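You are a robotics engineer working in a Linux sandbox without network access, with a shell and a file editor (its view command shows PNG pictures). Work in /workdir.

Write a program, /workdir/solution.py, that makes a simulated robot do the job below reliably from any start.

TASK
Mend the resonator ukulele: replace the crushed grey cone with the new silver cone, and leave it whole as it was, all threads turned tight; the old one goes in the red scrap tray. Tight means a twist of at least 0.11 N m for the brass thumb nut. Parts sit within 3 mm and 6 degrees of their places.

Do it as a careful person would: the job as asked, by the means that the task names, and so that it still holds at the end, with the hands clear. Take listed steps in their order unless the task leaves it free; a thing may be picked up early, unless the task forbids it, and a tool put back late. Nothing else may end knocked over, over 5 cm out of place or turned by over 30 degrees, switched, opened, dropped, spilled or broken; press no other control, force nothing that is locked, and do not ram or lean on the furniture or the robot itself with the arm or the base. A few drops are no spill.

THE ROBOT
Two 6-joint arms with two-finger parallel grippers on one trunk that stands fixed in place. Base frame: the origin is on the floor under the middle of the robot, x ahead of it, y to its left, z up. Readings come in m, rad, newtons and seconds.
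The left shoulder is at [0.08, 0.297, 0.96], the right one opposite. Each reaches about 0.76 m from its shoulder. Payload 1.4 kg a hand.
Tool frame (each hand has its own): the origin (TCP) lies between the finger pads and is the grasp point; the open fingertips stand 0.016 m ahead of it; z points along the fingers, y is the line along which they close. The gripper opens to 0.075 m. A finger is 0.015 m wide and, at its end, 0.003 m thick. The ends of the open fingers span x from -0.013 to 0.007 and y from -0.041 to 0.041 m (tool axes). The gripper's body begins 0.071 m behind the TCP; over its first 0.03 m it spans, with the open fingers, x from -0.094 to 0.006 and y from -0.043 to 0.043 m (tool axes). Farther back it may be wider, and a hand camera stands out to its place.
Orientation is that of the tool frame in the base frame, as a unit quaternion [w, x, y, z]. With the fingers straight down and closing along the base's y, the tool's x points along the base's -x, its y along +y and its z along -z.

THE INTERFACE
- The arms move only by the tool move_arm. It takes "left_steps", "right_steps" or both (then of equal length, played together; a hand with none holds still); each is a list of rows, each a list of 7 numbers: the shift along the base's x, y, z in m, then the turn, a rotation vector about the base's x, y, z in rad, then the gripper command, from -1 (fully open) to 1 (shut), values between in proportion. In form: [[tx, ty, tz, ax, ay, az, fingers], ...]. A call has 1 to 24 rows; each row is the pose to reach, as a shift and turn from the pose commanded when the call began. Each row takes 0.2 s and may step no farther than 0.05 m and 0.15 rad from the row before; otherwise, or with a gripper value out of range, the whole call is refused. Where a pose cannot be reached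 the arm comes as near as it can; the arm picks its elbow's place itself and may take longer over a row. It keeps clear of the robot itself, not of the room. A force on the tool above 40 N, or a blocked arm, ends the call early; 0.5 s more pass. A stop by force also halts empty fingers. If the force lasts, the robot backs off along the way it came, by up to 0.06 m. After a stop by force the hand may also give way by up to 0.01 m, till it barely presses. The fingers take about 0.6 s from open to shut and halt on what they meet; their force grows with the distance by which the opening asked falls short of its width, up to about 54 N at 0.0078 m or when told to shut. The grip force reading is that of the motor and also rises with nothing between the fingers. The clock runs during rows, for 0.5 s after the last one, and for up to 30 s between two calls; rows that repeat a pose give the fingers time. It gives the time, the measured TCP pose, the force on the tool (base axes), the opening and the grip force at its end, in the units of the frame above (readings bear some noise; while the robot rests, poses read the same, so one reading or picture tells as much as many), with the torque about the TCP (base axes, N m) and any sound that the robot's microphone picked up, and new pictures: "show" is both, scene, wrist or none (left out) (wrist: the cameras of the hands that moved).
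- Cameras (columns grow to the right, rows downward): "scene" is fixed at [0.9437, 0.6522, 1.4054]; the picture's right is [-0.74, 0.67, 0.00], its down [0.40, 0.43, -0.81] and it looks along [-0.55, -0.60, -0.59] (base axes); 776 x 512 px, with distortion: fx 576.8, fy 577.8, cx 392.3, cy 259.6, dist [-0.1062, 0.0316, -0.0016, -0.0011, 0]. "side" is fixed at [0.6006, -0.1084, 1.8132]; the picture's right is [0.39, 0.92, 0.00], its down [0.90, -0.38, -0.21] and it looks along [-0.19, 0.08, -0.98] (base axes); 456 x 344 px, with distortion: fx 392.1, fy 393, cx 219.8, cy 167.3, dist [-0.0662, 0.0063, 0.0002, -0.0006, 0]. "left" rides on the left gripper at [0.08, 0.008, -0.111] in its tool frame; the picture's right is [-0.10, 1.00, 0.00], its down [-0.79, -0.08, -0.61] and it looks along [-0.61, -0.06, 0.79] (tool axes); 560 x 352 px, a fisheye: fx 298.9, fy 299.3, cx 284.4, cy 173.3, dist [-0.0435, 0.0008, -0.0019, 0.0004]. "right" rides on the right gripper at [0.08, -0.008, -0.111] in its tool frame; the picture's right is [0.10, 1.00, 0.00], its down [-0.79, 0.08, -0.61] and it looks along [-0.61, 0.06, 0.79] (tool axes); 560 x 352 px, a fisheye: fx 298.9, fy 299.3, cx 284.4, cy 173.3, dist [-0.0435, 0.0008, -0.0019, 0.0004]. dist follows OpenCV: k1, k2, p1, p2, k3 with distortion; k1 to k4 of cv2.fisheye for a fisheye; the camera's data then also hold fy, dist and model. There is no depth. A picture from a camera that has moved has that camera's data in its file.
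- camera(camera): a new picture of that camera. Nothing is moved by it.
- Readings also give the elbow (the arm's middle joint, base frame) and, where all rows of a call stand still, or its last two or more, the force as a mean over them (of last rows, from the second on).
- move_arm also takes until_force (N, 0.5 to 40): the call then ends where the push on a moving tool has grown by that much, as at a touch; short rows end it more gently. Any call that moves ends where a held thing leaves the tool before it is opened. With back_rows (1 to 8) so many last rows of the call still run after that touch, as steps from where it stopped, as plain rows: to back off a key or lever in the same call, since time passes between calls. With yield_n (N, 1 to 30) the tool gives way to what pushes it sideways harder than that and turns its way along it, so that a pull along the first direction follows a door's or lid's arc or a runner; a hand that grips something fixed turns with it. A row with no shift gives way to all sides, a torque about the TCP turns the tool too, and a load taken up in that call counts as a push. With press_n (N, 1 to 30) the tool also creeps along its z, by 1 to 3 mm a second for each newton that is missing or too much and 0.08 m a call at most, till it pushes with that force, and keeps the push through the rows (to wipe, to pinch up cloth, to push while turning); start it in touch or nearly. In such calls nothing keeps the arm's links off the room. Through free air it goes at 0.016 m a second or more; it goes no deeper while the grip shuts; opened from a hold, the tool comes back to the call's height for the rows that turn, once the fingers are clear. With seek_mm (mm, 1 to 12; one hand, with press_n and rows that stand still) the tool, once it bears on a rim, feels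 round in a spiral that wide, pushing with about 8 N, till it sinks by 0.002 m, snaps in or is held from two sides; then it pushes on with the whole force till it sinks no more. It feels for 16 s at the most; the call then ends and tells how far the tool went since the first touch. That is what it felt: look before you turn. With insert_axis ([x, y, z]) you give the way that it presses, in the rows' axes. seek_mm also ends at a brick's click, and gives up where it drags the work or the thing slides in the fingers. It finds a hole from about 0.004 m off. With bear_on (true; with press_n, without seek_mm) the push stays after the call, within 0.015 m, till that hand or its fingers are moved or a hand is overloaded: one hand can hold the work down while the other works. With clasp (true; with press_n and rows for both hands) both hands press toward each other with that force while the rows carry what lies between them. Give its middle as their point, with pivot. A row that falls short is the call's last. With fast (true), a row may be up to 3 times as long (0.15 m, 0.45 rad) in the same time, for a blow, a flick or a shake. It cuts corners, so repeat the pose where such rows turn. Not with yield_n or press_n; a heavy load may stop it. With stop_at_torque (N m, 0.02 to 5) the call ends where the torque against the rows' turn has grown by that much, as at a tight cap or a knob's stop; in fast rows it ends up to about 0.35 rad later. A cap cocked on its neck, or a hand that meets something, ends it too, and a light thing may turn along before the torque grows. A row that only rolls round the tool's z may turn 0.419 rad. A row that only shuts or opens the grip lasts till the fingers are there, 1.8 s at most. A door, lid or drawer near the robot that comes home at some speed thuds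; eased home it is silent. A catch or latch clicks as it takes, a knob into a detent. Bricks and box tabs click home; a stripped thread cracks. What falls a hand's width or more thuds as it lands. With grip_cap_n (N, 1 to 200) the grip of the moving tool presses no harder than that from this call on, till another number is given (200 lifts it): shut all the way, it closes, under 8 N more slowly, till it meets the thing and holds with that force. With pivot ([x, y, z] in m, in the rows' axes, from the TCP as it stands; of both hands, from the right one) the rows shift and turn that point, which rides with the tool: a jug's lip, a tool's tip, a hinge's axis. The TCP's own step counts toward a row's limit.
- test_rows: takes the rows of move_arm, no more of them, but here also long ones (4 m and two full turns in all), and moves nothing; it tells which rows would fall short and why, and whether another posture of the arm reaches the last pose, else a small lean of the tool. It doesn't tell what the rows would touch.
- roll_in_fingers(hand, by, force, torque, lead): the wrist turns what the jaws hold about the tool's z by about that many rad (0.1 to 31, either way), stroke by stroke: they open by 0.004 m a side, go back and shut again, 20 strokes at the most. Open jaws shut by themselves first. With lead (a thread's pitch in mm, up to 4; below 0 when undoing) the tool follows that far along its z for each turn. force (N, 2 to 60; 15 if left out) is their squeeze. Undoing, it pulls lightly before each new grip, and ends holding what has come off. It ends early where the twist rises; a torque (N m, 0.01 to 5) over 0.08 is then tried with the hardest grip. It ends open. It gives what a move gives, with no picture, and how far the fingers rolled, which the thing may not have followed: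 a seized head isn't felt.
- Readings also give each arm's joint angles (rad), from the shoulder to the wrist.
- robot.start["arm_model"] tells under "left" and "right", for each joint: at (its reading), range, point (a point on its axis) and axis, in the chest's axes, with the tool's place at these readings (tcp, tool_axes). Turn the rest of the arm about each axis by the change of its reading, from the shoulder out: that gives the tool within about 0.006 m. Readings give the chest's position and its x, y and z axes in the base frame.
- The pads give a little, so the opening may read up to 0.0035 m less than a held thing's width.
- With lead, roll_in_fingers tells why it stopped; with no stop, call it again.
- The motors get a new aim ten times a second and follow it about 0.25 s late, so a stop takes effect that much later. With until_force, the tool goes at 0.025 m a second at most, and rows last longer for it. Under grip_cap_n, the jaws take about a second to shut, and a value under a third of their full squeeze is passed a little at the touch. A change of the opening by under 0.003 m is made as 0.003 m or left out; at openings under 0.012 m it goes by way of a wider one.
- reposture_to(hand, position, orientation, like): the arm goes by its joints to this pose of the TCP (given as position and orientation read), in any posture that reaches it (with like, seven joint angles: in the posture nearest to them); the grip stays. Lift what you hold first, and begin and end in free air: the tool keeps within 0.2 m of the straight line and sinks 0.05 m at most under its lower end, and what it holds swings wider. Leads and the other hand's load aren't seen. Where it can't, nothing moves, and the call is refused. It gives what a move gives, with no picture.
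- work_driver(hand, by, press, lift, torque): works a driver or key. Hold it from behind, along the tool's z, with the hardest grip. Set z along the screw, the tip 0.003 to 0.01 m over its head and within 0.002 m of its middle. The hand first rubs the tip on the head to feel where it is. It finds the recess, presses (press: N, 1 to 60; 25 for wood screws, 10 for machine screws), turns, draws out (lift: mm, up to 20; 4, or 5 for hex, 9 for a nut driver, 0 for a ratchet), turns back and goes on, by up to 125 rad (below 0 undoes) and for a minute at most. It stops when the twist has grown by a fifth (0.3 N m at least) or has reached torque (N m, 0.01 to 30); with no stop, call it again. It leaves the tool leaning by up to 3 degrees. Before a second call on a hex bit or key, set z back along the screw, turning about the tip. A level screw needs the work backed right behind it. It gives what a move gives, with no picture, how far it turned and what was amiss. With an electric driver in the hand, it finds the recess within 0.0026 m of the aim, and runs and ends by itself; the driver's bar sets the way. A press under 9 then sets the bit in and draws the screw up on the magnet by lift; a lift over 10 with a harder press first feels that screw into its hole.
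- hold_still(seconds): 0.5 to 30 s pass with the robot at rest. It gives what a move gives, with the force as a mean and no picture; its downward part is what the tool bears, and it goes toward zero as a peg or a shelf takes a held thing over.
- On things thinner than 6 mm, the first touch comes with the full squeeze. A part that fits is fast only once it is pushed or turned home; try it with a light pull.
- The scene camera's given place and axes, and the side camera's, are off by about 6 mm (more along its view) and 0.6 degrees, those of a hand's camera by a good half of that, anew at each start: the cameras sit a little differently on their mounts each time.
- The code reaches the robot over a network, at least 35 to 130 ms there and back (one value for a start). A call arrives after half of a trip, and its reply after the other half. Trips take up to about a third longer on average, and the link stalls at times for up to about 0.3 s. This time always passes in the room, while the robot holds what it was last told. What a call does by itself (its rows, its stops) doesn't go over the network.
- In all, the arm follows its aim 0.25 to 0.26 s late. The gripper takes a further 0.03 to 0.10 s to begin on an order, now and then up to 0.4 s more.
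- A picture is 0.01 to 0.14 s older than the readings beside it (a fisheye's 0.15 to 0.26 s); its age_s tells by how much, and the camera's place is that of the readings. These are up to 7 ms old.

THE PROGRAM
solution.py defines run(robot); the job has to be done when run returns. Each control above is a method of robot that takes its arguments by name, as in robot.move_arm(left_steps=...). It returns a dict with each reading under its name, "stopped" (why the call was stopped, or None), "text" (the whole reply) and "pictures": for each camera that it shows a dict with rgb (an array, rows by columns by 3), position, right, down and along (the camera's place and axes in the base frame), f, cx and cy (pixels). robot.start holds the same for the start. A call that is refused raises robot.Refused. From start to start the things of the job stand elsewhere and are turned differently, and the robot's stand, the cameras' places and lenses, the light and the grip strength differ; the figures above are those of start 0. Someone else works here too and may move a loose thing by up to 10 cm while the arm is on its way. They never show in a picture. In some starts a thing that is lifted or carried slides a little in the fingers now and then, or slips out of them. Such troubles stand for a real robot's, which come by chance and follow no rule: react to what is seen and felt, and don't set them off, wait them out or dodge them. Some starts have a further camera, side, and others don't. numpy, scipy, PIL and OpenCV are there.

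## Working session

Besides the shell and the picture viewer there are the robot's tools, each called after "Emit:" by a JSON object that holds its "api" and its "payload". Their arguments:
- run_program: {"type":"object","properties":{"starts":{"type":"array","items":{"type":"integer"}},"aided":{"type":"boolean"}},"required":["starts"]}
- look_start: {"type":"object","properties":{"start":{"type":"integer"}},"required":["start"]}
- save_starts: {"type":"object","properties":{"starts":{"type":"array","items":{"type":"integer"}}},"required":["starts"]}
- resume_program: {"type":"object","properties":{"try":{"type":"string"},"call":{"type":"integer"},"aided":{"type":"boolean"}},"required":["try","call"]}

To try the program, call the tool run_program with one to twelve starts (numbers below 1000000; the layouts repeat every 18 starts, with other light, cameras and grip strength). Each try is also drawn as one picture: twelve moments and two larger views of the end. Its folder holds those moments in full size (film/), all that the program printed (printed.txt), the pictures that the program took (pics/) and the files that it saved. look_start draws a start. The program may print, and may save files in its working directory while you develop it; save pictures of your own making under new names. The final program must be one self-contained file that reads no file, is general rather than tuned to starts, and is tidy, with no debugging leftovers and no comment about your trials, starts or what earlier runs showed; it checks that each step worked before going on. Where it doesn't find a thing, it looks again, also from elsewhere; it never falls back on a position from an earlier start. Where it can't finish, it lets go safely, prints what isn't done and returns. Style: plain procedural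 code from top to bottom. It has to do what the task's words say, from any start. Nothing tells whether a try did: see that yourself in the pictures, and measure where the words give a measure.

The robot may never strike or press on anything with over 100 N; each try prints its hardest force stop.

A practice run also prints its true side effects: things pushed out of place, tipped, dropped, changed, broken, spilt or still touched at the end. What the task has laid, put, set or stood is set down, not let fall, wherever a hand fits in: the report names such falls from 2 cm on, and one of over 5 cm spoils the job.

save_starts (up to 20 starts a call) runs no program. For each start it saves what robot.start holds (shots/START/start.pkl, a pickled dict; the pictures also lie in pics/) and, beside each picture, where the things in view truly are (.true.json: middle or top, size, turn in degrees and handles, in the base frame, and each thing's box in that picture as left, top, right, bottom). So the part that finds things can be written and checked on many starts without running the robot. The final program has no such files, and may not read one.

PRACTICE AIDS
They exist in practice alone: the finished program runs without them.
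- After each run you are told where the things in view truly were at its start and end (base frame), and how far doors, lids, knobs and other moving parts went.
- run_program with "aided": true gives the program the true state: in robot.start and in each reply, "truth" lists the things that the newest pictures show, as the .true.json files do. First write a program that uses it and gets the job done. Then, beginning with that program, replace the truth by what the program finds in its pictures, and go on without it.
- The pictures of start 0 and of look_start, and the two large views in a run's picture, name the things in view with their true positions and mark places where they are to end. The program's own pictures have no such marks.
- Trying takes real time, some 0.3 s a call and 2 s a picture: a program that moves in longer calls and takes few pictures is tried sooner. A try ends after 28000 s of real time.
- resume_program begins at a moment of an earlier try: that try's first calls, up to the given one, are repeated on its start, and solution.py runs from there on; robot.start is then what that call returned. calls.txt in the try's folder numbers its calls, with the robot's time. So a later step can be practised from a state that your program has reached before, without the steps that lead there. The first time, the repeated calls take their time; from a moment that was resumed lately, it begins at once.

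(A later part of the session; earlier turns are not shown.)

Emit:
{"api": "run_program", "payload": {"starts": [90,91,92,93,96,97,98,101,104,105,106,107], "aided": true}}

```text
start 90: the program ran to its end; ended at 1148 s after 452 calls; force stops 0; side effects: none; picture: runs/045_start90/film.png
truly, at the start (base frame, m): teal resonator ukulele body middle [0.509, 0.165, 0.774], turned -92.0 degrees; new silver cone middle [0.528, 0.402, 0.758], turned -91.0 degrees; round wooden bridge middle [0.51, 0.203, 0.813], turned -92.0 degrees; silver cover plate middle [0.51, 0.203, 0.813], turned -92.0 degrees; brass thumb nut middle [0.513, 0.288, 0.805], turned -92.0 degrees; brass thumb nut middle [0.573, 0.146, 0.805], turned -92.0 degrees; brass thumb nut middle [0.443, 0.151, 0.805], turned -92.0 degrees; crushed grey cone middle [0.51, 0.203, 0.792], turned -92.0 degrees; scrap top [0.479, -0.241, 0.744], turned -90.0 degrees; red scrap tray middle [0.479, -0.241, 0.754], turned -90.0 degrees
truly, at the end (base frame, m): teal resonator ukulele body middle [0.51, 0.165, 0.774], turned -92.0 degrees; new silver cone middle [0.512, 0.203, 0.792], turned -117.0 degrees; round wooden bridge middle [0.512, 0.203, 0.813], turned -92.0 degrees; silver cover plate middle [0.512, 0.202, 0.813], turned -92.0 degrees; brass thumb nut middle [0.515, 0.288, 0.805], turned -50.0 degrees; brass thumb nut middle [0.575, 0.146, 0.805], turned -96.0 degrees; brass thumb nut middle [0.444, 0.15, 0.805], turned 112.0 degrees; crushed grey cone middle [0.473, -0.242, 0.762], turned -113.0 degrees; scrap top [0.479, -0.241, 0.744], turned -90.0 degrees; red scrap tray middle [0.479, -0.241, 0.754], turned -90.0 degrees; steel pole piece middle [0.634,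 -0.441, 0.759], turned -90.0 degrees; steel pole piece middle [0.634, -0.475, 0.759], turned -90.0 degrees; steel pole piece middle [0.634, -0.509, 0.759], turned -90.0 degrees; steel pole piece middle [0.634, -0.543, 0.759], turned -90.0 degrees; pole block middle [0.652, -0.493, 0.747], turned -90.0 degrees; steel pole piece middle [0.67, -0.441, 0.759], turned -90.0 degrees
END call 452 t 1147.6 real 3037

start 91: the program ran to its end; ended at 1153 s after 453 calls; force stops 0; side effects: none; picture: runs/045_start91/film.png
truly, at the start (base frame, m): teal resonator ukulele body middle [0.485, 0.203, 0.774], turned -64.0 degrees; new silver cone middle [0.229, 0.313, 0.759], turned -42.0 degrees; round wooden bridge middle [0.468, 0.237, 0.813], turned -64.0 degrees; silver cover plate middle [0.468, 0.236, 0.813], turned -64.0 degrees; brass thumb nut middle [0.431, 0.313, 0.805], turned -64.0 degrees; brass thumb nut middle [0.55, 0.216, 0.805], turned -64.0 degrees; brass thumb nut middle [0.433, 0.159, 0.805], turned -64.0 degrees; crushed grey cone middle [0.468, 0.237, 0.792], turned -64.0 degrees; scrap top [0.603, -0.118, 0.744], turned -41.0 degrees; polishing cloth middle [0.293, 0.477, 0.76], its own corners [[0.328, 0.454, 0.741], [0.331, 0.543, 0.741], [0.35, 0.45, 0.765], [0.182, 0.414, 0.741]], 22% lying open; red scrap tray middle [0.603, -0.118, 0.754], turned -41.0 degrees; wax tin middle [0.458, 0.589, 0.76], turned -45.0 degrees; white spray cap middle [0.398, 0.649, 0.759], turned -45.0 degrees
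truly, at the end (base frame, m): teal resonator ukulele body middle [0.484, 0.202, 0.774], turned -64.0 degrees; new silver cone middle [0.468, 0.236, 0.792], turned 19.0 degrees; round wooden bridge middle [0.467, 0.236, 0.813], turned -63.0 degrees; silver cover plate middle [0.467, 0.236, 0.813], turned -64.0 degrees; brass thumb nut middle [0.429, 0.312, 0.805], turned 3.0 degrees; brass thumb nut middle [0.55, 0.216, 0.805], turned 99.0 degrees; brass thumb nut middle [0.433, 0.158, 0.805], turned -1.0 degrees; crushed grey cone middle [0.597, -0.116, 0.762], turned -93.0 degrees; scrap top [0.603, -0.118, 0.744], turned -41.0 degrees; polishing cloth middle [0.293, 0.476, 0.76], its own corners [[0.328, 0.454, 0.741], [0.331, 0.543, 0.741], [0.35, 0.45, 0.764], [0.183, 0.412, 0.741]], 22% lying open; wax tin middle [0.458, 0.589, 0.76], turned -45.0 degrees; lemon oil middle [0.521, 0.645, 0.778], turned -45.0 degrees; wooden care box middle [0.486, 0.673, 0.755], turned -45.0 degrees
  #320 t824 TROUBLE the thumb nut is no longer where it was
END call 453 t 1152.8 real 3047

start 92: the program ran to its end; ended at 1181 s after 446 calls; force stops 0; side effects: none; picture: runs/045_start92/film.png
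truly, at the start (base frame, m): teal resonator ukulele body middle [0.372, 0.068, 0.774], turned -92.0 degrees; new silver cone middle [0.311, 0.325, 0.758], turned -91.0 degrees; round wooden bridge middle [0.374, 0.106, 0.813], turned -92.0 degrees; silver cover plate middle [0.374, 0.106, 0.813], turned -92.0 degrees; brass thumb nut middle [0.377, 0.19, 0.805], turned -92.0 degrees; brass thumb nut middle [0.436, 0.048, 0.805], turned -92.0 degrees; brass thumb nut middle [0.306, 0.054, 0.805], turned -92.0 degrees; crushed grey cone middle [0.374, 0.106, 0.792], turned -92.0 degrees; scrap top [0.323, -0.22, 0.744], turned -94.0 degrees; red scrap tray middle [0.323, -0.22, 0.754], turned -94.0 degrees; polishing cloth middle [0.544, 0.43, 0.76], its own corners [[0.553, 0.39, 0.741], [0.618, 0.45, 0.741], [0.566, 0.371, 0.765], [0.422, 0.464, 0.741]], 22% lying open; brass baseplate middle [0.5, -0.202, 0.747], turned -90.0 degrees; wound coil middle [0.585, -0.193, 0.746], turned -90.0 degrees
truly, at the end (base frame, m): teal resonator ukulele body middle [0.372, 0.068, 0.774], turned -92.0 degrees; new silver cone middle [0.373, 0.106, 0.792], turned -129.0 degrees; round wooden bridge middle [0.373, 0.107, 0.813], turned -92.0 degrees; silver cover plate middle [0.373, 0.105, 0.813], turned -92.0 degrees; brass thumb nut middle [0.376, 0.19, 0.805], turned -11.0 degrees; brass thumb nut middle [0.436, 0.048, 0.805], turned 124.0 degrees; brass thumb nut middle [0.306, 0.053, 0.805], turned -35.0 degrees; crushed grey cone middle [0.317, -0.217, 0.762], turned -125.0 degrees; scrap top [0.323, -0.22, 0.744], turned -94.0 degrees; steel pole piece middle [0.484, -0.491, 0.759], turned -90.0 degrees; steel pole piece middle [0.484, -0.525, 0.759], turned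 -90.0 degrees; steel pole piece middle [0.484, -0.559, 0.759], turned -90.0 degrees; red scrap tray middle [0.323, -0.22, 0.754], turned -94.0 degrees; steel pole piece middle [0.484, -0.593, 0.759], turned -90.0 degrees; steel pole piece middle [0.52, -0.491, 0.759], turned -90.0 degrees; pole block middle [0.502, -0.543, 0.747], turned -90.0 degrees
END call 446 t 1181.1 real 3095

start 93: the program ran to its end; ended at 1503 s after 453 calls; force stops 2, the hardest at 76 N; side effects: none; picture: runs/045_start93/film.png
truly, at the start (base frame, m): teal resonator ukulele body middle [0.456, 0.108, 0.774], turned -81.0 degrees; new silver cone middle [0.311, 0.375, 0.758], turned -96.0 degrees; round wooden bridge middle [0.45, 0.145, 0.813], turned -81.0 degrees; silver cover plate middle [0.45, 0.145, 0.813], turned -81.0 degrees; brass thumb nut middle [0.437, 0.229, 0.805], turned -81.0 degrees; brass thumb nut middle [0.523, 0.101, 0.805], turned -81.0 degrees; brass thumb nut middle [0.394, 0.082, 0.805], turned -81.0 degrees; crushed grey cone middle [0.45, 0.145, 0.792], turned -81.0 degrees; scrap top [0.32, -0.267, 0.744], turned -82.0 degrees; red scrap tray middle [0.32, -0.267, 0.754], turned -82.0 degrees; polishing cloth middle [0.544, 0.43, 0.76], its own corners [[0.553, 0.39, 0.741], [0.618, 0.45, 0.741], [0.565, 0.371, 0.765], [0.422, 0.464, 0.741]], 22% lying open; brass baseplate middle [0.5, -0.202, 0.747], turned -90.0 degrees; wound coil middle [0.585, -0.192, 0.746], turned -90.0 degrees
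truly, at the end (base frame, m): teal resonator ukulele body middle [0.457, 0.107, 0.774], turned -81.0 degrees; new silver cone middle [0.311, 0.375, 0.758], turned -96.0 degrees; round wooden bridge middle [0.288, 0.092, 0.748], turned -134.0 degrees; silver cover plate middle [0.589, 0.296, 0.755], turned -90.0 degrees; brass thumb nut middle [0.438, 0.33, 0.744], turned 34.0 degrees; brass thumb nut middle [0.294, -0.027, 0.744], turned 78.0 degrees; brass thumb nut middle [0.308, 0.04, 0.744], turned 47.0 degrees; crushed grey cone middle [0.468, 0.136, 0.817], turned -82.0 degrees; scrap top [0.324, -0.278, 0.744], turned -82.0 degrees; red scrap tray middle [0.324, -0.278, 0.754], turned -82.0 degrees; steel pole piece middle [0.484, -0.491, 0.759], turned -90.0 degrees; steel pole piece middle [0.484, -0.525, 0.759], turned -90.0 degrees; steel pole piece middle [0.484, -0.559, 0.759], turned -90.0 degrees; steel pole piece middle [0.52, -0.491, 0.759], turned -90.0 degrees; steel pole piece middle [0.484, -0.593, 0.759], turned -90.0 degrees; pole block middle [0.502, -0.542, 0.747], turned -90.0 degrees
  #114 t352 TROUBLE stopped in row 2 (left hand): the force on the tool passed its limit at 40 N (the readings are from after the stop); the commanded
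  #280 t791 TROUBLE the arm did not get where it was sent
  #324 t961 TROUBLE the ukulele is nowhere to be seen
  #364 t1131 TROUBLE the ukulele is nowhere to be seen
  #404 t1293 TROUBLE the ukulele is nowhere to be seen
  #449 t1488 TROUBLE the ukulele is nowhere to be seen
GAVE UP the ukulele is nowhere to be seen

start 96: the program ran to its end; ended at 2858 s after 1373 calls; force stops 0; side effects: none; picture: runs/045_start96/film.png
truly, at the start (base frame, m): teal resonator ukulele body middle [0.422, 0.066, 0.774], turned -60.0 degrees; new silver cone middle [0.267, 0.285, 0.759], turned -45.0 degrees; round wooden bridge middle [0.403, 0.098, 0.813], turned -60.0 degrees; silver cover plate middle [0.403, 0.098, 0.813], turned -60.0 degrees; brass thumb nut middle [0.36, 0.172, 0.805], turned -60.0 degrees; brass thumb nut middle [0.487, 0.084, 0.805], turned -60.0 degrees; brass thumb nut middle [0.375, 0.018, 0.805], turned -60.0 degrees; crushed grey cone middle [0.403, 0.098, 0.792], turned -60.0 degrees; scrap top [0.629, -0.155, 0.744], turned -58.0 degrees; polishing cloth middle [0.329, 0.441, 0.76], its own corners [[0.363, 0.419, 0.741], [0.367, 0.508, 0.741], [0.385, 0.414, 0.765], [0.218, 0.379, 0.741]], 22% lying open; red scrap tray middle [0.629, -0.155, 0.754], turned -58.0 degrees; wax tin middle [0.493, 0.553, 0.76], turned -45.0 degrees
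truly, at the end (base frame, m): teal resonator ukulele body middle [0.426, 0.07, 0.774], turned -58.0 degrees; new silver cone middle [0.406, 0.101, 0.792], turned -31.0 degrees; round wooden bridge middle [0.406, 0.101, 0.813], turned -59.0 degrees; silver cover plate middle [0.408, 0.102, 0.813], turned -58.0 degrees; brass thumb nut middle [0.362, 0.174, 0.805], turned -20.0 degrees; brass thumb nut middle [0.491, 0.09, 0.805], turned -162.0 degrees; brass thumb nut middle [0.255, 0.11, 0.744], turned 4.0 degrees; crushed grey cone middle [0.623, -0.16, 0.762], turned -96.0 degrees; scrap top [0.629, -0.155, 0.744], turned -58.0 degrees; polishing cloth middle [0.329, 0.439, 0.759], its own corners [[0.363, 0.419, 0.741], [0.367, 0.508, 0.741], [0.386, 0.414, 0.761], [0.219, 0.374, 0.741]], 22% lying open; small parts board middle [0.198, 0.735, 0.75], turned -45.0 degrees
  #107 t330 TROUBLE stopped in row 13 (left hand): the held thing left the tool; the commanded pose is now the measured one
  #581 t1394 TROUBLE a thumb nut does not turn tight
  #778 t1759 TROUBLE a thumb nut does not turn tight
  #975 t2123 TROUBLE a thumb nut does not turn tight
  #1172 t2487 TROUBLE a thumb nut does not turn tight
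  #1369 t2850 TROUBLE a thumb nut does not turn tight
GAVE UP a thumb nut does not turn tight

start 97: the program ran to its end; ended at 1287 s after 512 calls; force stops 0; side effects: none; picture: runs/045_start97/film.png
truly, at the start (base frame, m): teal resonator ukulele body middle [0.556, 0.111, 0.774], turned -89.0 degrees; new silver cone middle [0.463, 0.346, 0.758], turned -93.0 degrees; round wooden bridge middle [0.556, 0.149, 0.813], turned -89.0 degrees; silver cover plate middle [0.556, 0.149, 0.813], turned -89.0 degrees; brass thumb nut middle [0.555, 0.234, 0.805], turned -89.0 degrees; brass thumb nut middle [0.621, 0.095, 0.805], turned -89.0 degrees; brass thumb nut middle [0.491, 0.094, 0.805], turned -89.0 degrees; crushed grey cone middle [0.556, 0.149, 0.792], turned -89.0 degrees; scrap top [0.416, -0.256, 0.744], turned -97.0 degrees; red scrap tray middle [0.416, -0.256, 0.754], turned -97.0 degrees; polishing cloth middle [0.644, 0.43, 0.76], its own corners [[0.653, 0.39, 0.741], [0.718, 0.45, 0.741], [0.665, 0.371, 0.765], [0.522, 0.464, 0.741]], 22% lying open; brass baseplate middle [0.6, -0.202, 0.747], turned -90.0 degrees
truly, at the end (base frame, m): teal resonator ukulele body middle [0.557, 0.111, 0.774], turned -90.0 degrees; new silver cone middle [0.558, 0.15, 0.792], turned -119.0 degrees; round wooden bridge middle [0.558, 0.15, 0.813], turned -89.0 degrees; silver cover plate middle [0.558, 0.149, 0.813], turned -90.0 degrees; brass thumb nut middle [0.557, 0.234, 0.805], turned -125.0 degrees; brass thumb nut middle [0.623, 0.094, 0.805], turned -71.0 degrees; brass thumb nut middle [0.492, 0.094, 0.805], turned -5.0 degrees; crushed grey cone middle [0.41, -0.252, 0.762], turned -130.0 degrees; scrap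 top [0.416, -0.256, 0.744], turned -97.0 degrees; red scrap tray middle [0.416, -0.256, 0.754], turned -97.0 degrees; steel pole piece middle [0.584, -0.491, 0.759], turned -90.0 degrees; steel pole piece middle [0.584, -0.525, 0.759], turned -90.0 degrees; steel pole piece middle [0.584, -0.559, 0.759], turned -90.0 degrees; steel pole piece middle [0.584, -0.593, 0.759], turned -90.0 degrees; pole block middle [0.602, -0.542, 0.747], turned -90.0 degrees; steel pole piece middle [0.62, -0.491, 0.759], turned -90.0 degrees
  #362 t918 TROUBLE the thumb nut is no longer where it was
END call 512 t 1286.6 real 3407

start 98: the program ran to its end; ended at 1101 s after 439 calls; force stops 0; side effects: none; picture: runs/045_start98/film.png
truly, at the start (base frame, m): teal resonator ukulele body middle [0.455, 0.149, 0.774], turned -126.0 degrees; new silver cone middle [0.34, 0.413, 0.759], turned -90.0 degrees; round wooden bridge middle [0.477, 0.179, 0.813], turned -126.0 degrees; silver cover plate middle [0.477, 0.179, 0.813], turned -126.0 degrees; brass thumb nut middle [0.526, 0.248, 0.805], turned -126.0 degrees; brass thumb nut middle [0.497, 0.097, 0.805], turned -126.0 degrees; brass thumb nut middle [0.392, 0.173, 0.805], turned -126.0 degrees; crushed grey cone middle [0.477, 0.179, 0.792], turned -126.0 degrees; scrap top [0.278, -0.208, 0.744], turned -78.0 degrees; red scrap tray middle [0.278, -0.208, 0.754], turned -78.0 degrees; brass baseplate middle [0.45, -0.152, 0.747], turned -90.0 degrees; wound coil middle [0.535, -0.142, 0.746], turned -90.0 degrees; polishing cloth middle [0.494, 0.48, 0.76], its own corners [[0.503, 0.44, 0.741], [0.568, 0.5, 0.741], [0.515, 0.421, 0.765], [0.372, 0.514, 0.741]], 22% lying open; wound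 coil middle [0.593, -0.142, 0.746], turned -90.0 degrees
truly, at the end (base frame, m): teal resonator ukulele body middle [0.455, 0.148, 0.774], turned -126.0 degrees; new silver cone middle [0.478, 0.179, 0.792], turned -120.0 degrees; round wooden bridge middle [0.479, 0.179, 0.813], turned -126.0 degrees; silver cover plate middle [0.478, 0.178, 0.813], turned -126.0 degrees; brass thumb nut middle [0.528, 0.247, 0.805], turned 90.0 degrees; brass thumb nut middle [0.497, 0.096, 0.805], turned -63.0 degrees; brass thumb nut middle [0.392, 0.173, 0.805], turned -61.0 degrees; crushed grey cone middle [0.273, -0.201, 0.762], turned -176.0 degrees; scrap top [0.278, -0.208, 0.744], turned -78.0 degrees; steel pole piece middle [0.434, -0.441, 0.759], turned -90.0 degrees; steel pole piece middle [0.434, -0.475, 0.759], turned -90.0 degrees; steel pole piece middle [0.434, -0.509, 0.759], turned -90.0 degrees; steel pole piece middle [0.434, -0.543, 0.759], turned -90.0 degrees; pole block middle [0.452, -0.492, 0.747], turned -90.0 degrees; steel pole piece middle [0.47, -0.441, 0.759], turned -90.0 degrees; steel pole piece middle [0.47, -0.475, 0.759], turned -90.0 degrees
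END call 439 t 1100.9 real 3155

start 101: the program ran to its end; ended at 1247 s after 472 calls; force stops 0; side effects: none; picture: runs/045_start101/film.png
truly, at the start (base frame, m): teal resonator ukulele body middle [0.446, 0.107, 0.774], turned -107.0 degrees; new silver cone middle [0.39, 0.363, 0.759], turned -90.0 degrees; round wooden bridge middle [0.457, 0.143, 0.813], turned -107.0 degrees; silver cover plate middle [0.457, 0.143, 0.813], turned -107.0 degrees; brass thumb nut middle [0.482, 0.224, 0.805], turned -107.0 degrees; brass thumb nut middle [0.503, 0.072, 0.805], turned -107.0 degrees; brass thumb nut middle [0.379, 0.11, 0.805], turned -107.0 degrees; crushed grey cone middle [0.457, 0.143, 0.792], turned -107.0 degrees; scrap top [0.345, -0.211, 0.744], turned -90.0 degrees; red scrap tray middle [0.345, -0.211, 0.754], turned -90.0 degrees; brass baseplate middle [0.5, -0.202, 0.747], turned -90.0 degrees; polishing cloth middle [0.544, 0.43, 0.76], its own corners [[0.553, 0.39, 0.741], [0.618, 0.45, 0.741], [0.566, 0.371, 0.765], [0.422, 0.464, 0.741]], 22% lying open; wound coil middle [0.585, -0.193, 0.746], turned -90.0 degrees
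truly, at the end (base frame, m): teal resonator ukulele body middle [0.447, 0.106, 0.774], turned -107.0 degrees; new silver cone middle [0.459, 0.141, 0.792], turned -121.0 degrees; round wooden bridge middle [0.459, 0.142, 0.813], turned -106.0 degrees; silver cover plate middle [0.457, 0.142, 0.813], turned -107.0 degrees; brass thumb nut middle [0.482, 0.223, 0.805], turned -95.0 degrees; brass thumb nut middle [0.504, 0.071, 0.805], turned 147.0 degrees; brass thumb nut middle [0.379, 0.108, 0.805], turned 31.0 degrees; crushed grey cone middle [0.339, -0.208, 0.762], turned -146.0 degrees; scrap top [0.345, -0.211, 0.744], turned -90.0 degrees; steel pole piece middle [0.484, -0.491, 0.759], turned -90.0 degrees; steel pole piece middle [0.484, -0.525, 0.759], turned -90.0 degrees; steel pole piece middle [0.484, -0.559, 0.759], turned -90.0 degrees; red scrap tray middle [0.345, -0.211, 0.754], turned -90.0 degrees; steel pole piece middle [0.52, -0.491, 0.759], turned -90.0 degrees; pole block middle [0.502, -0.543, 0.747], turned -90.0 degrees; steel pole piece middle [0.484, -0.593, 0.759], turned -90.0 degrees
END call 472 t 1246.9 real 3201

start 104: the program ran to its end; ended at 1280 s after 494 calls; force stops 0; side effects: none; picture: runs/045_start104/film.png
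truly, at the start (base frame, m): teal resonator ukulele body middle [0.479, 0.128, 0.774], turned -91.0 degrees; new silver cone middle [0.49, 0.363, 0.759], turned -90.0 degrees; round wooden bridge middle [0.48, 0.166, 0.813], turned -91.0 degrees; silver cover plate middle [0.48, 0.165, 0.813], turned -91.0 degrees; brass thumb nut middle [0.481, 0.25, 0.805], turned -91.0 degrees; brass thumb nut middle [0.544, 0.11, 0.805], turned -91.0 degrees; brass thumb nut middle [0.414, 0.112, 0.805], turned -91.0 degrees; crushed grey cone middle [0.48, 0.166, 0.792], turned -91.0 degrees; scrap top [0.448, -0.287, 0.744], turned -88.0 degrees; red scrap tray middle [0.448, -0.287, 0.754], turned -88.0 degrees; brass baseplate middle [0.6, -0.202, 0.747], turned -90.0 degrees; polishing cloth middle [0.644, 0.43, 0.76], its own corners [[0.653, 0.39, 0.741], [0.718, 0.45, 0.741], [0.665, 0.371, 0.765], [0.522, 0.464, 0.741]], 22% lying open
truly, at the end (base frame, m): teal resonator ukulele body middle [0.48, 0.127, 0.774], turned -91.0 degrees; new silver cone middle [0.48, 0.164, 0.792], turned -119.0 degrees; round wooden bridge middle [0.48, 0.164, 0.813], turned -90.0 degrees; silver cover plate middle [0.481, 0.164, 0.813], turned -91.0 degrees; brass thumb nut middle [0.481, 0.25, 0.805], turned 97.0 degrees; brass thumb nut middle [0.545, 0.11, 0.805], turned -85.0 degrees; brass thumb nut middle [0.415, 0.111, 0.805], turned 160.0 degrees; crushed grey cone middle [0.439, -0.291, 0.762], turned -138.0 degrees; scrap top [0.448, -0.287, 0.744], turned -88.0 degrees; red scrap tray middle [0.448, -0.287, 0.754], turned -88.0 degrees; steel pole piece middle [0.584, -0.491, 0.759], turned -90.0 degrees; steel pole piece middle [0.584, -0.525, 0.759], turned -90.0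 degrees; steel pole piece middle [0.584, -0.559, 0.759], turned -90.0 degrees; steel pole piece middle [0.584, -0.593, 0.759], turned -90.0 degrees; pole block middle [0.602, -0.542, 0.747], turned -90.0 degrees; steel pole piece middle [0.62, -0.491, 0.759], turned -90.0 degrees
END call 494 t 1280.4 real 3589

start 105: the program ran to its end; ended at 1114 s after 441 calls; force stops 0; side effects: none; picture: runs/045_start105/film.png
truly, at the start (base frame, m): teal resonator ukulele body middle [0.445, 0.1, 0.774], turned -63.0 degrees; new silver cone middle [0.49, 0.363, 0.759], turned -90.0 degrees; round wooden bridge middle [0.428, 0.134, 0.813], turned -63.0 degrees; silver cover plate middle [0.428, 0.134, 0.813], turned -63.0 degrees; brass thumb nut middle [0.39, 0.209, 0.805], turned -63.0 degrees; brass thumb nut middle [0.511, 0.114, 0.805], turned -63.0 degrees; brass thumb nut middle [0.394, 0.055, 0.805], turned -63.0 degrees; crushed grey cone middle [0.428, 0.134, 0.792], turned -63.0 degrees; scrap top [0.452, -0.235, 0.744], turned -92.0 degrees; red scrap tray middle [0.452, -0.235, 0.754], turned -92.0 degrees; brass baseplate middle [0.6, -0.202, 0.747], turned -90.0 degrees; polishing cloth middle [0.644, 0.43, 0.76], its own corners [[0.653, 0.39, 0.741], [0.718, 0.45, 0.741], [0.666, 0.371, 0.765], [0.522, 0.464, 0.741]], 22% lying open
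truly, at the end (base frame, m): teal resonator ukulele body middle [0.444, 0.1, 0.774], turned -63.0 degrees; new silver cone middle [0.426, 0.134, 0.792], turned -115.0 degrees; round wooden bridge middle [0.426, 0.134, 0.813], turned -63.0 degrees; silver cover plate middle [0.428, 0.133, 0.813], turned -63.0 degrees; brass thumb nut middle [0.388, 0.209, 0.805], turned -64.0 degrees; brass thumb nut middle [0.51, 0.115, 0.805], turned -19.0 degrees; brass thumb nut middle [0.394, 0.055, 0.805], turned -41.0 degrees; crushed grey cone middle [0.449, -0.242, 0.762], turned -102.0 degrees; scrap top [0.452, -0.235, 0.744], turned -92.0 degrees; red scrap tray middle [0.452, -0.235, 0.754], turned -92.0 degrees; steel pole piece middle [0.584, -0.491, 0.759], turned -90.0 degrees; steel pole piece middle [0.584, -0.525, 0.759], turned -90.0 degrees; steel pole piece middle [0.584, -0.559, 0.759], turned -90.0 degrees; steel pole piece middle [0.584, -0.593, 0.759], turned -90.0 degrees; pole block middle [0.602, -0.543, 0.747], turned -90.0 degrees; steel pole piece middle [0.62, -0.491, 0.759], turned -90.0 degrees
END call 441 t 1113.9 real 2898

start 106: the program ran to its end; ended at 1281 s after 526 calls; force stops 0; side effects: none; picture: runs/045_start106/film.png
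truly, at the start (base frame, m): teal resonator ukulele body middle [0.527, 0.084, 0.774], turned -99.0 degrees; new silver cone middle [0.256, 0.408, 0.758], turned -109.0 degrees; round wooden bridge middle [0.533, 0.121, 0.813], turned -99.0 degrees; silver cover plate middle [0.533, 0.121, 0.813], turned -99.0 degrees; brass thumb nut middle [0.545, 0.205, 0.805], turned -99.0 degrees; brass thumb nut middle [0.589, 0.057, 0.805], turned -99.0 degrees; brass thumb nut middle [0.46, 0.077, 0.805], turned -99.0 degrees; crushed grey cone middle [0.533, 0.121, 0.792], turned -99.0 degrees; scrap top [0.301, -0.193, 0.744], turned -88.0 degrees; red scrap tray middle [0.301, -0.193, 0.754], turned -88.0 degrees; brass baseplate middle [0.45, -0.152, 0.747], turned -90.0 degrees; wound coil middle [0.535, -0.142, 0.746], turned -90.0 degrees; polishing cloth middle [0.494, 0.48, 0.76], its own corners [[0.503, 0.44, 0.741], [0.568, 0.5, 0.741], [0.515, 0.421, 0.765], [0.372, 0.514, 0.741]], 22% lying open; wound coil middle [0.593, -0.142, 0.746], turned -90.0 degrees
truly, at the end (base frame, m): teal resonator ukulele body middle [0.53, 0.083, 0.774], turned -99.0 degrees; new silver cone middle [0.536, 0.12, 0.792], turned 167.0 degrees; round wooden bridge middle [0.537, 0.12, 0.813], turned -98.0 degrees; silver cover plate middle [0.536, 0.12, 0.813], turned -99.0 degrees; brass thumb nut middle [0.549, 0.204, 0.805], turned 22.0 degrees; brass thumb nut middle [0.592, 0.056, 0.805], turned -171.0 degrees; brass thumb nut middle [0.463, 0.076, 0.805], turned -110.0 degrees; crushed grey cone middle [0.294, -0.189, 0.762], turned -141.0 degrees; scrap top [0.301, -0.193, 0.744], turned -88.0 degrees; steel pole piece middle [0.434, -0.441, 0.759], turned -90.0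 degrees; steel pole piece middle [0.434, -0.475, 0.759], turned -90.0 degrees; steel pole piece middle [0.434, -0.509, 0.759], turned -90.0 degrees; steel pole piece middle [0.434, -0.543, 0.759], turned -90.0 degrees; pole block middle [0.452, -0.492, 0.747], turned -90.0 degrees; steel pole piece middle [0.47, -0.441, 0.759], turned -90.0 degrees; steel pole piece middle [0.47, -0.475, 0.759], turned -90.0 degrees
  #351 t870 TROUBLE stopped in row 5 (left hand): the held thing left the tool; the commanded pose is now the measured one
END call 526 t 1281.1 real 3569

start 107: the program ran to its end; ended at 1119 s after 441 calls; force stops 0; side effects: none; picture: runs/045_start107/film.png
truly, at the start (base frame, m): teal resonator ukulele body middle [0.406, 0.127, 0.774], turned -19.0 degrees; new silver cone middle [0.231, 0.32, 0.759], turned -45.0 degrees; round wooden bridge middle [0.371, 0.139, 0.813], turned -19.0 degrees; silver cover plate middle [0.371, 0.139, 0.813], turned -19.0 degrees; brass thumb nut middle [0.291, 0.168, 0.805], turned -19.0 degrees; brass thumb nut middle [0.444, 0.182, 0.805], turned -19.0 degrees; brass thumb nut middle [0.401, 0.06, 0.805], turned -19.0 degrees; crushed grey cone middle [0.371, 0.139, 0.792], turned -19.0 degrees; scrap top [0.578, -0.113, 0.744], turned -41.0 degrees; polishing cloth middle [0.293, 0.476, 0.76], its own corners [[0.328, 0.454, 0.741], [0.331, 0.543, 0.741], [0.35, 0.45, 0.765], [0.182, 0.414, 0.741]], 22% lying open; red scrap tray middle [0.578, -0.113, 0.754], turned -41.0 degrees
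truly, at the end (base frame, m): teal resonator ukulele body middle [0.405, 0.127, 0.774], turned -20.0 degrees; new silver cone middle [0.37, 0.141, 0.792], turned -10.0 degrees; round wooden bridge middle [0.37, 0.141, 0.813], turned -19.0 degrees; silver cover plate middle [0.371, 0.139, 0.813], turned -20.0 degrees; brass thumb nut middle [0.29, 0.169, 0.805], turned 168.0 degrees; brass thumb nut middle [0.444, 0.183, 0.805], turned 68.0 degrees; brass thumb nut middle [0.399, 0.06, 0.805], turned -123.0 degrees; crushed grey cone middle [0.57, -0.117, 0.762], turned -54.0 degrees; scrap top [0.579, -0.113, 0.744], turned -41.0 degrees; polishing cloth middle [0.292, 0.477, 0.759], its own corners [[0.328, 0.454, 0.741], [0.331, 0.543, 0.741], [0.349, 0.449, 0.762], [0.185, 0.441, 0.742]], 22% lying open; wax tin middle [0.458, 0.589, 0.76], turned -45.0 degrees; white spray cap middle [0.398, 0.649, 0.759], turned -45.0 degrees; small parts board middle [0.163, 0.771, 0.75], turned -45.0 degrees; wooden care box middle [0.486, 0.673, 0.755], turned -45.0 degrees
END call 441 t 1119.0 real 3015
```

```bash
cd /workdir; W=200 ./nt 045_start93 | grep -v "REPLY None" | awk '/#11[0-6] |#2[4-9][0-9] |STEP/' | cut -c1-200 | head -70
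```

```text
STEP 0 look over the table call 0 t 0 real 0
STEP 1 take off thumb nut 1 call 22 t 82.4 real 259
STEP 2 take off thumb nut 2 call 66 t 211.3 real 596
  #110 t344 shut thumb nut 0.015 36.3 [-0.3 -1.1  0.6  0.1 -0.   0.1]
  #111 t346 sight body 0.96 259 [ 0.3 -0.2  0.   0.2 -0.3  0. ]
  #111 t346 lifted [  0.1  -0.2   8.8  -0.    0.4 148.1]
  #111 t346 held thumb nut 0.95 42 [-0.1  1.6 -0.   0.1  0.   0. ]
  #112 t349 held thumb nut 0.95 42 [ 0.   0.  -0.   0.1  0.   0. ]
  #112 t349 spot thumb nut 57 of 57 green 57
  #114 t352 REPLY stopped in row 2 (left hand): the force on the tool passed its limit at 40 N (the readings are from after the stop); the commanded pose is now the measured one ['stops so far: 1, the
  #114 t352 raised: stopped in row 2 (left hand): the force on the tool passed its limit at 40 N (the readings are from after the stop); the commanded pose is now the measured one
  #114 t352 TROUBLE stopped in row 2 (left hand): the force on the tool passed its limit at 40 N (the readings are from after the stop); the commanded pose is now the measured one
  #115 t354 held thumb nut 0.0 0 [ 0.  0.  0. -0. -0.  0.]
  #115 t354 spot thumb nut 57 of 57 green 35
  #115 t354 raised: the place for the thumb nut is taken
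  #116 t357 held thumb nut 0.0 0 [ 0.  0.  0. -0.  0.  0.]
  #116 t357 spot thumb nut 57 of 57 green 57
STEP 3 take off thumb nut 3 call 151 t 437.8 real 1106
  #240 t708 held thumb nut 1.0 44 [-0.  -0.1 -0.   0.1  0.  -0. ]
  #240 t708 spot thumb nut 57 of 57 green 57
  #243 t713 sight thumb nut 1.0 44 [-1.1 -2.3  0.3 -0.1  0.  -0. ]
STEP 4 take off the cover plate call 243 t 712.8 real 1882
  #244 t717 spot cover plate 1314 of 1787 green 1285
  #244 t717 grip left cover plate swing 31 tilt 20 spare 1 [582. 296. 740.   0.   0.   0.]
  #245 t719 sight body 0.95 490 [-1.6  0.8 -0.7 -0.  -0.   0.1]
  #245 t719 grip left cover plate swing 31 tilt 20 spare 1 [582. 296. 740.   0.   0.   0.]
  #246 t721 sight body 0.93 470 [-0.2 -0.  -0.8  0.  -0.1 -0.1]
  #249 t725 shut cover plate 0.0196 55.2 [ 1.9 -0.1  1.5  0.2  0.2  0.1]
  #250 t727 sight body 0.98 65 [ 0.5  0.2  1.2 -0.  -0.1 -0.1]
  #250 t727 lifted [-1.  -0.6 21.4 -0.4  0.1  0.1]
  #250 t727 held cover plate 0.95 393 [-0.1 -1.1  0.7 -0.1 -0.   0. ]
  #251 t730 held cover plate 0.91 376 [-0. -0. -0.  0.  0.  0.]
  #251 t730 spot cover plate 0 of 1787 green 0
  #254 t736 sight cover plate 0.95 429 [-1.1  0.9  2.5  0.2  0.4 -0.1]
STEP 5 take off the bridge call 254 t 736.1 real 1938
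  #254 t736 grip left bridge swing 30 tilt 10 spare 1 [278.  92. 740.   0.   0.   0.]
  #255 t739 sight body 0.99 147 [ 0.1 -0.8 -1.3  0.  -0.1  0.2]
  #255 t739 grip left bridge swing 31 tilt 10 spare 1 [278.  92. 740.   0.   0.   0.]
  #256 t741 sight body 0.99 135 [-0.3 -0.2 -0.3 -0.1 -0.2  0.1]
  #259 t744 shut bridge 0.0029 55.0 [ 0.2  0.1 -0.   0.   0.1 -0.1]
  #260 t746 sight body 0.99 133 [ 0.6 -0.1  0.8  0.1 -0.2 -0.1]
  #260 t746 lifted [-0.8  0.6 12.9 -0.2  0.   0.2]
  #260 t746 held bridge 0.91 42 [ 0.1 -0.  -0.3  2.  -0.1 -0.1]
  #261 t749 held bridge 1.0 46 [-0.   0.2 -0.2  0.2  0.1  0.2]
  #261 t749 spot bridge 110 of 165 green 110
  #264 t754 sight bridge 0.99 83 [ 2.4  0.5  1.3  0.1 -0.1 -0.3]
STEP 6 lay the crushed cone in the tray call 264 t 754.2 real 1982
  #264 t754 grip left crushed cone swing 0 tilt 35 spare 1 [ 300.9 -243.7  744.     0.     0.     9. ]
  #264 t754 grip right crushed cone swing 0 tilt 35 spare 1 [ 299.9 -252.2  744.     0.     0.     9. ]
  #266 t759 sight tray 0.51 60 [  9.4 -32.9   2.8  -0.7   0.2   0.1]
  #267 t761 sight tray 0.67 79 [ 10.6 -37.2  -1.   -0.5   0.2   0. ]
  #267 t761 grip left crushed cone swing 0 tilt 44 spare 1 [ 316.9 -278.8  742.9   -0.5    0.2    9. ]
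  #268 t766 sight body 1.0 161 [ 0.6 -0.3 -1.   0.  -0.3 -0. ]
  #268 t766 grip left crushed cone swing 0 tilt 44 spare 1 [ 316.9 -278.8  742.9   -0.5    0.2    9. ]
  #269 t768 sight body 0.99 161 [ 0.6 -0.5  0.5  0.  -0.4  0.2]
  #272 t772 shut crushed cone 0.0224 53.8 [ 0.6  0.6  0.7  0.1 -0.2 -0.2]
  #273 t775 sight body 0.96 49 [-0.1  0.4  0.7  0.1 -0.2 -0.1]
  #273 t775 lifted [ -0.3  -1.3  50.5   0.2   0.7 148.9]
  #273 t775 held crushed cone 0.62 66 [0.2 0.9 0.7 0.3 0.2 0. ]
  #274 t779 held crushed cone 0.78 83 [-0.   0.2 -0.  -0.7 -0.1  0. ]
  #274 t779 sight tray 0.74 14 [-13.4 -14.1  -0.2   0.   -0.   -1.5]
  #275 t781 sight tray 0.89 32 [-22.2 -10.4  -0.3  -0.    0.   -0.3]
  #276 t783 held crushed cone 0.66 71 [ 0.  -0.1  0.  -0.  -0.   0. ]
  #276 t783 sight tray 0.5 8 [10.7 17.9  0.3  0.   0.  -1.5]
  #277 t785 sight tray 0.92 34 [ 1.5 -1.7  0.8 -0.3  0.2 -0.8]
  #279 t789 held crushed cone 0.82 87 [-0.1  0.2  0.1  0.3 -0.  -0. ]
  #279 t789 sight tray 0.48 12 [ 5.3 -5.8  0.3 -0.   0.  -0.5]
  #280 t791 raised: the arm did not get where it was sent
  #280 t791 TROUBLE the arm did not get where it was sent
  #281 t796 raised: the arm did not get where it was sent
```

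```bash
cd /workdir && W=150 ./nt 045_start96 11 11 | grep "tighten\|nut height\|spun\|swing\|ease \|TROUBLE" | head -60
```

```text
  #355 t918 swing 10 -112 116
  #355 t918 grip left thumb nut swing 0 tilt 10 spare 1 [489.1  80.2 804.9   0.   -0.1 -60. ]
  #356 t921 grip left thumb nut swing 0 tilt 10 spare 1 [489.1  80.2 804.9   0.   -0.1 -60. ]
  #377 t970 nut height 0.68 30 0.5
  #380 t978 ease 0.015 [1.4, -1.7, 0.2] [-0.8  1.8  0.1 -0.4 -0.4 -1.2]
  #385 t995 ease 0.015 [2.5, -0.9, 1.7] [-0.1  1.4 -0.3 -0.6 -0.2 -1.2]
  #390 t1012 ease 0.015 [-1.1, 0.6, 1.0] [ 0.5  2.  -0.6 -0.4 -0.  -1.2]
  #402 t1063 spun 9 0.0143 24.7 [-1.8, 1.6, 0.2]
  #407 t1072 tighten 1.95 False 0.0147 38.6
  #412 t1081 tighten 1.95 False 0.0143 40.0
  #417 t1091 tighten 1.95 False 0.015 38.4
  #422 t1100 tighten 1.95 False 0.0138 41.2
  #427 t1109 tighten 1.95 False 0.0147 38.8
  #432 t1119 tighten 1.95 False 0.014 43.2
  #437 t1128 tighten 1.95 False 0.0147 37.4
  #442 t1138 tighten 1.95 False 0.014 42.2
  #446 t1145 nut height 0.75 33 1.6
  #452 t1155 tighten 1.95 False 0.0147 37.6
  #457 t1164 tighten 1.95 False 0.014 41.6
  #462 t1174 tighten 1.95 False 0.0145 39.2
  #467 t1183 tighten 1.95 False 0.0138 44.4
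  #472 t1193 tighten 1.95 False 0.015 37.6
  #477 t1202 tighten 1.95 False 0.014 43.0
  #482 t1212 tighten 1.95 False 0.015 38.0
  #487 t1221 tighten 1.95 False 0.0138 42.2
  #491 t1228 nut height 0.84 37 1.3
  #497 t1238 tighten 1.95 False 0.015 38.4
  #502 t1248 tighten 1.95 False 0.014 41.9
  #507 t1257 tighten 1.95 False 0.0147 38.4
  #512 t1267 tighten 1.95 False 0.014 40.8
  #517 t1276 tighten 1.95 False 0.014 42.3
  #522 t1285 tighten 1.95 False 0.0147 37.9
  #527 t1294 tighten 1.95 False 0.0138 42.5
  #532 t1304 tighten 1.95 False 0.015 38.0
  #536 t1311 nut height 0.73 32 1.1
  #542 t1321 tighten 1.95 False 0.0138 43.1
  #547 t1330 tighten 1.95 False 0.0147 38.8
  #552 t1339 tighten 1.95 False 0.0147 39.1
  #557 t1349 tighten 1.95 False 0.0138 42.9
  #562 t1358 tighten 1.95 False 0.015 37.8
  #567 t1367 tighten 1.95 False 0.014 41.1
  #572 t1377 tighten 1.95 False 0.0145 40.5
  #577 t1387 tighten 1.95 False 0.0145 38.7
  #581 t1394 nut height 0.73 32 1.5
  #581 t1394 TROUBLE a thumb nut does not turn tight
  #596 t1423 grip left cover plate swing 60 tilt 10 spare 1 [510. 292. 740.   0.   0.   0.]
  #597 t1425 swing 10 -112 116
  #598 t1428 nut height 0.7 31 1.7
  #604 t1437 tighten 1.95 False 0.0145 39.9
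  #609 t1447 tighten 1.95 False 0.0147 39.2
  #614 t1456 tighten 1.95 False 0.0138 42.1
  #619 t1466 tighten 1.95 False 0.015 38.0
  #624 t1475 tighten 1.95 False 0.0138 42.8
  #629 t1484 tighten 1.95 False 0.0147 39.3
  #634 t1494 tighten 1.95 False 0.0147 38.1
  #639 t1503 tighten 1.95 False 0.015 37.0
  #643 t1510 nut height 0.89 39 1.4
  #649 t1520 tighten 1.95 False 0.0138 43.2
  #654 t1529 tighten 1.95 False 0.0147 37.9
  #659 t1539 tighten 1.95 False 0.014 42.6
```

```bash
cd /workdir && grep -il "crack" runs/0*/notes.txt; grep -h -i "sound\|crack" runs/045_start96/notes.txt | cut -c1-200 | head; W=170 ./nt 045_start96 2 2 | grep -v "sight body" | cut -c1-170 | head -60; W=150 ./nt 045_start96 11 11 | grep "OFF\|TRUE" | head -20
```

```text
STEP 2 take off thumb nut 2 call 66 t 208.7 real 599
  #67 t211 swing 10 -112 116
  #68 t214 nut height 0.8 35 2.1
        TRUE body [0.422, 0.066, 0.774] -60.0  0.74 | nut [0.388, 0.261, 0.744] 39.0  0.74 | nut [0.487, 0.084, 0.805] -60.0  0.8 | nut [0.375, 0.018, 0.805] -59.0  0.8
  #79 t258 spun 9 0.0152 31.9 [-1.7, 0.2, 1.2]
  #82 t264 nut height 0.7 31 6.4
        TRUE body [0.423, 0.066, 0.774] -60.0  0.74 | nut [0.388, 0.261, 0.744] 39.0  0.74 | nut [0.487, 0.084, 0.809] 88.0  0.805 | nut [0.375, 0.018, 0.805] -60.0  0.8
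  #85 t271 ease 0.015 [-2.4, 1.2, -0.5] [-1.  -1.1  0.8  0.3 -0.3 -0.2]
  #87 t279 eased 0.015 [-2.6, 1.9, 1.5] [-1.8  0.7  1.3 -0.1 -0.5  0.6]
        TRUE nut [0.388, 0.261, 0.744] 39.0  0.74 | nut [0.487, 0.084, 0.81] -45.0  0.805 | nut [0.375, 0.018, 0.805] -60.0  0.8
  #90 t288 ease 0.015 [-1.4, 1.5, -0.8] [-0.6 -0.7 -0.8  0.2  0.  -0.1]
  #92 t296 eased 0.015 [-2.2, 1.9, 3.2] [-0.9  1.   0.2 -0.1 -0.   0.5]
        TRUE nut [0.388, 0.261, 0.744] 39.0  0.74 | nut [0.487, 0.084, 0.81] -175.0  0.805 | nut [0.375, 0.018, 0.805] -60.0  0.8
  #95 t306 ease 0.0147 [-1.9, 1.3, -0.3] [-0.4 -1.  -0.2  0.2 -0.1 -0.1]
  #97 t313 eased 0.0147 [0.2, 0.6, 2.8] [-0.8  0.5  1.4 -0.  -0.1  0.6]
        TRUE nut [0.388, 0.261, 0.744] 39.0  0.74 | nut [0.487, 0.084, 0.81] 54.0  0.805 | nut [0.375, 0.018, 0.805] -60.0  0.8
  #101 t320 nut height 0.7 31 7.0
        TRUE body [0.422, 0.066, 0.774] -60.0  0.74 | nut [0.388, 0.261, 0.744] 39.0  0.74 | nut [0.487, 0.084, 0.81] 54.0  0.805 | nut [0.375, 0.018, 0.805] -60.0  0.8
  #105 t325 shut thumb nut 0.0147 38.9 [ 1.4  0.2  2.  -0.1  0.1 -0.1]
        TRUE nut [0.388, 0.261, 0.744] 39.0  0.74 | nut [0.489, 0.083, 0.822] 53.0 2 0.817 | nut [0.375, 0.018, 0.805] -60.0  0.8
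  #106 t327 lifted [  1.2   1.   11.4   0.   -0.1 122.9]
  #106 t327 held thumb nut 0.7 31 [-0.1 -0.1  0.  -0.1 -0.   0. ]
  #107 t330 REPLY stopped in row 13 (left hand): the held thing left the tool; the commanded pose is now the measured one ['heard: thud', 'stopped in row 13 (left hand): 
  #107 t330 raised: stopped in row 13 (left hand): the held thing left the tool; the commanded pose is now the measured one
  #107 t330 TROUBLE stopped in row 13 (left hand): the held thing left the tool; the commanded pose is now the measured one
  #114 t345 back in seat 0.14 [ 0.  0.  0.  0.  0. -0.]
  #114 t345 askew thumb nut 3.0 [(2.9, 0.42, 0.32, 0.74), (1.0, 0.41, 0.32, 0.75)] [416.4 318.1 738.4   0.    0.   -0. ]
        TRUE nut [0.388, 0.261, 0.744] 39.0  0.74 | nut [0.414, 0.321, 0.744] 69.0 180 0.74 | nut [0.375, 0.018, 0.805] -60.0  0.8 | nut [0.198, 0.651, 0.754] -45.0  0.74
  #114 t345 grip left thumb nut swing 0 tilt 10 spare 1 [386. 352. 740.   0.   0.   0.]
  #115 t353 sight thumb nut 0.95 42 [-0.  -0.4  0.2  0.2 -0.9  0. ]
  #118 t357 shut thumb nut 0.0138 54.0 [0.1 0.3 0.3 0.  0.  0.2]
        TRUE nut [0.388, 0.261, 0.744] 39.0  0.74 | nut [0.413, 0.322, 0.759] 70.0 179 0.754 | nut [0.375, 0.018, 0.805] -60.0  0.8
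  #119 t358 held thumb nut 0.95 42 [-0.  -0.2  0.  -0.1 -0.  -0. ]
  #122 t364 held thumb nut 0.91 40 [ 0.   0.  -0.   0.1  0.   0. ]
  #122 t364 spot thumb nut 57 of 57 green 57
        TRUE nut [0.388, 0.261, 0.744] 39.0  0.74 | nut [0.383, 0.355, 0.745] 76.0 178 0.74 | nut [0.375, 0.018, 0.805] -60.0  0.8
  #125 t370 sight thumb nut 0.91 40 [ 0.2 -1.2  0.3 -0.1 -0.  -0. ]
  #136 t394 sight new cone 0.74 116 [-0.4  1.  -0.3  0.7  0.1 -0. ]
  #137 t397 grip left cover plate swing 61 tilt 10 spare 1 [518. 288. 740.   0.   0.   0.]
        TRUE cone [0.267, 0.285, 0.759] -45.0 1 0.74 | plate [0.403, 0.098, 0.813] -60.0  0.798 | cone [0.403, 0.098, 0.792] -60.0  0.774
  #138 t400 sight thumb nut 0.98 43 [ 0.6  1.2  0.  -0.   0.  -0. ]
        TRUE nut [0.36, 0.173, 0.805] -22.0  0.8 | nut [0.381, 0.354, 0.758] 77.0 180 0.754 | nut [0.255, 0.11, 0.744] 4.0  0.74
  #364 t933 OFF [-0.3, 0.1, 0.4] [-0.6  0.7 17.5  0.1 -0.   1.6]
  #365 t934 OFF [-1.7, 1.4, -0.1] [ 2.5 -0.1  8.   0.5  0.   1.6]
  #366 t936 OFF [0.2, -0.5, 0.4] [ 3.2  0.2  7.1  0.4 -0.   1.6]
  #367 t937 OFF [-2.5, 1.6, -0.9] [ 3.2 -0.1  5.4  0.5 -0.1  1.5]
  #368 t938 OFF [-0.2, 2.0, 6.0] [ 3.2 -1.   3.6  0.5  0.   1.5]
  #368 t938 OFF [-0.2, 2.0, 6.0] [ 3.1 -1.6  3.   0.5  0.1  1.5]
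  #369 t944 OFF [0.0, 0.2, 4.6] [ 2.7 -1.8  3.   0.2 -0.   1.4]
  #370 t949 OFF [-0.2, 0.0, 1.8] [ 2.1 -1.4  3.1  0.  -0.3  1.3]
  #371 t954 OFF [1.4, 0.1, 3.6] [ 0.9 -1.3  3.  -0.1 -0.5  1.2]
  #372 t959 OFF [-1.8, 1.5, 0.0] [-0.7  0.6  1.6  0.3 -0.2  1.4]
  #373 t965 OFF [-2.4, 1.0, -0.3] [-0.6  0.5  0.2  0.4 -0.2  1.3]
  #374 t966 OFF [-1.4, 0.5, -0.5] [-0.5  0.9 -2.4  0.4 -0.2  2.4]
        TRUE nut [0.36, 0.173, 0.805] -22.0  0.8 | nut [0.486, 0.084, 0.808] 42.0 179 0.803 | nut [0.255, 0.11, 0.744] 4.0  0.74
        TRUE nut [0.36, 0.173, 0.805] -22.0  0.8 | nut [0.486, 0.085, 0.805] 42.0 180 0.801 | nut [0.255, 0.11, 0.744] 4.0  0.74
        TRUE body [0.422, 0.067, 0.774] -60.0  0.74 | nut [0.36, 0.173, 0.805] -22.0  0.8 | nut [0.486, 0.085, 0.805] 42.0 180 0.801 | nut [0.255, 0.1
        TRUE nut [0.36, 0.173, 0.805] -22.0  0.8 | nut [0.487, 0.084, 0.805] 174.0 180 0.801 | nut [0.255, 0.11, 0.744] 4.0  0.74
        TRUE nut [0.36, 0.173, 0.805] -22.0  0.8 | nut [0.487, 0.084, 0.805] -52.0 180 0.801 | nut [0.255, 0.11, 0.744] 4.0  0.74
        TRUE nut [0.36, 0.173, 0.805] -22.0  0.8 | nut [0.487, 0.085, 0.805] 85.0 180 0.801 | nut [0.255, 0.11, 0.744] 4.0  0.74
        TRUE body [0.422, 0.067, 0.774] -60.0  0.74 | nut [0.361, 0.173, 0.805] -22.0  0.8 | nut [0.488, 0.084, 0.805] 117.0 180 0.801 | nut [0.255, 0
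```

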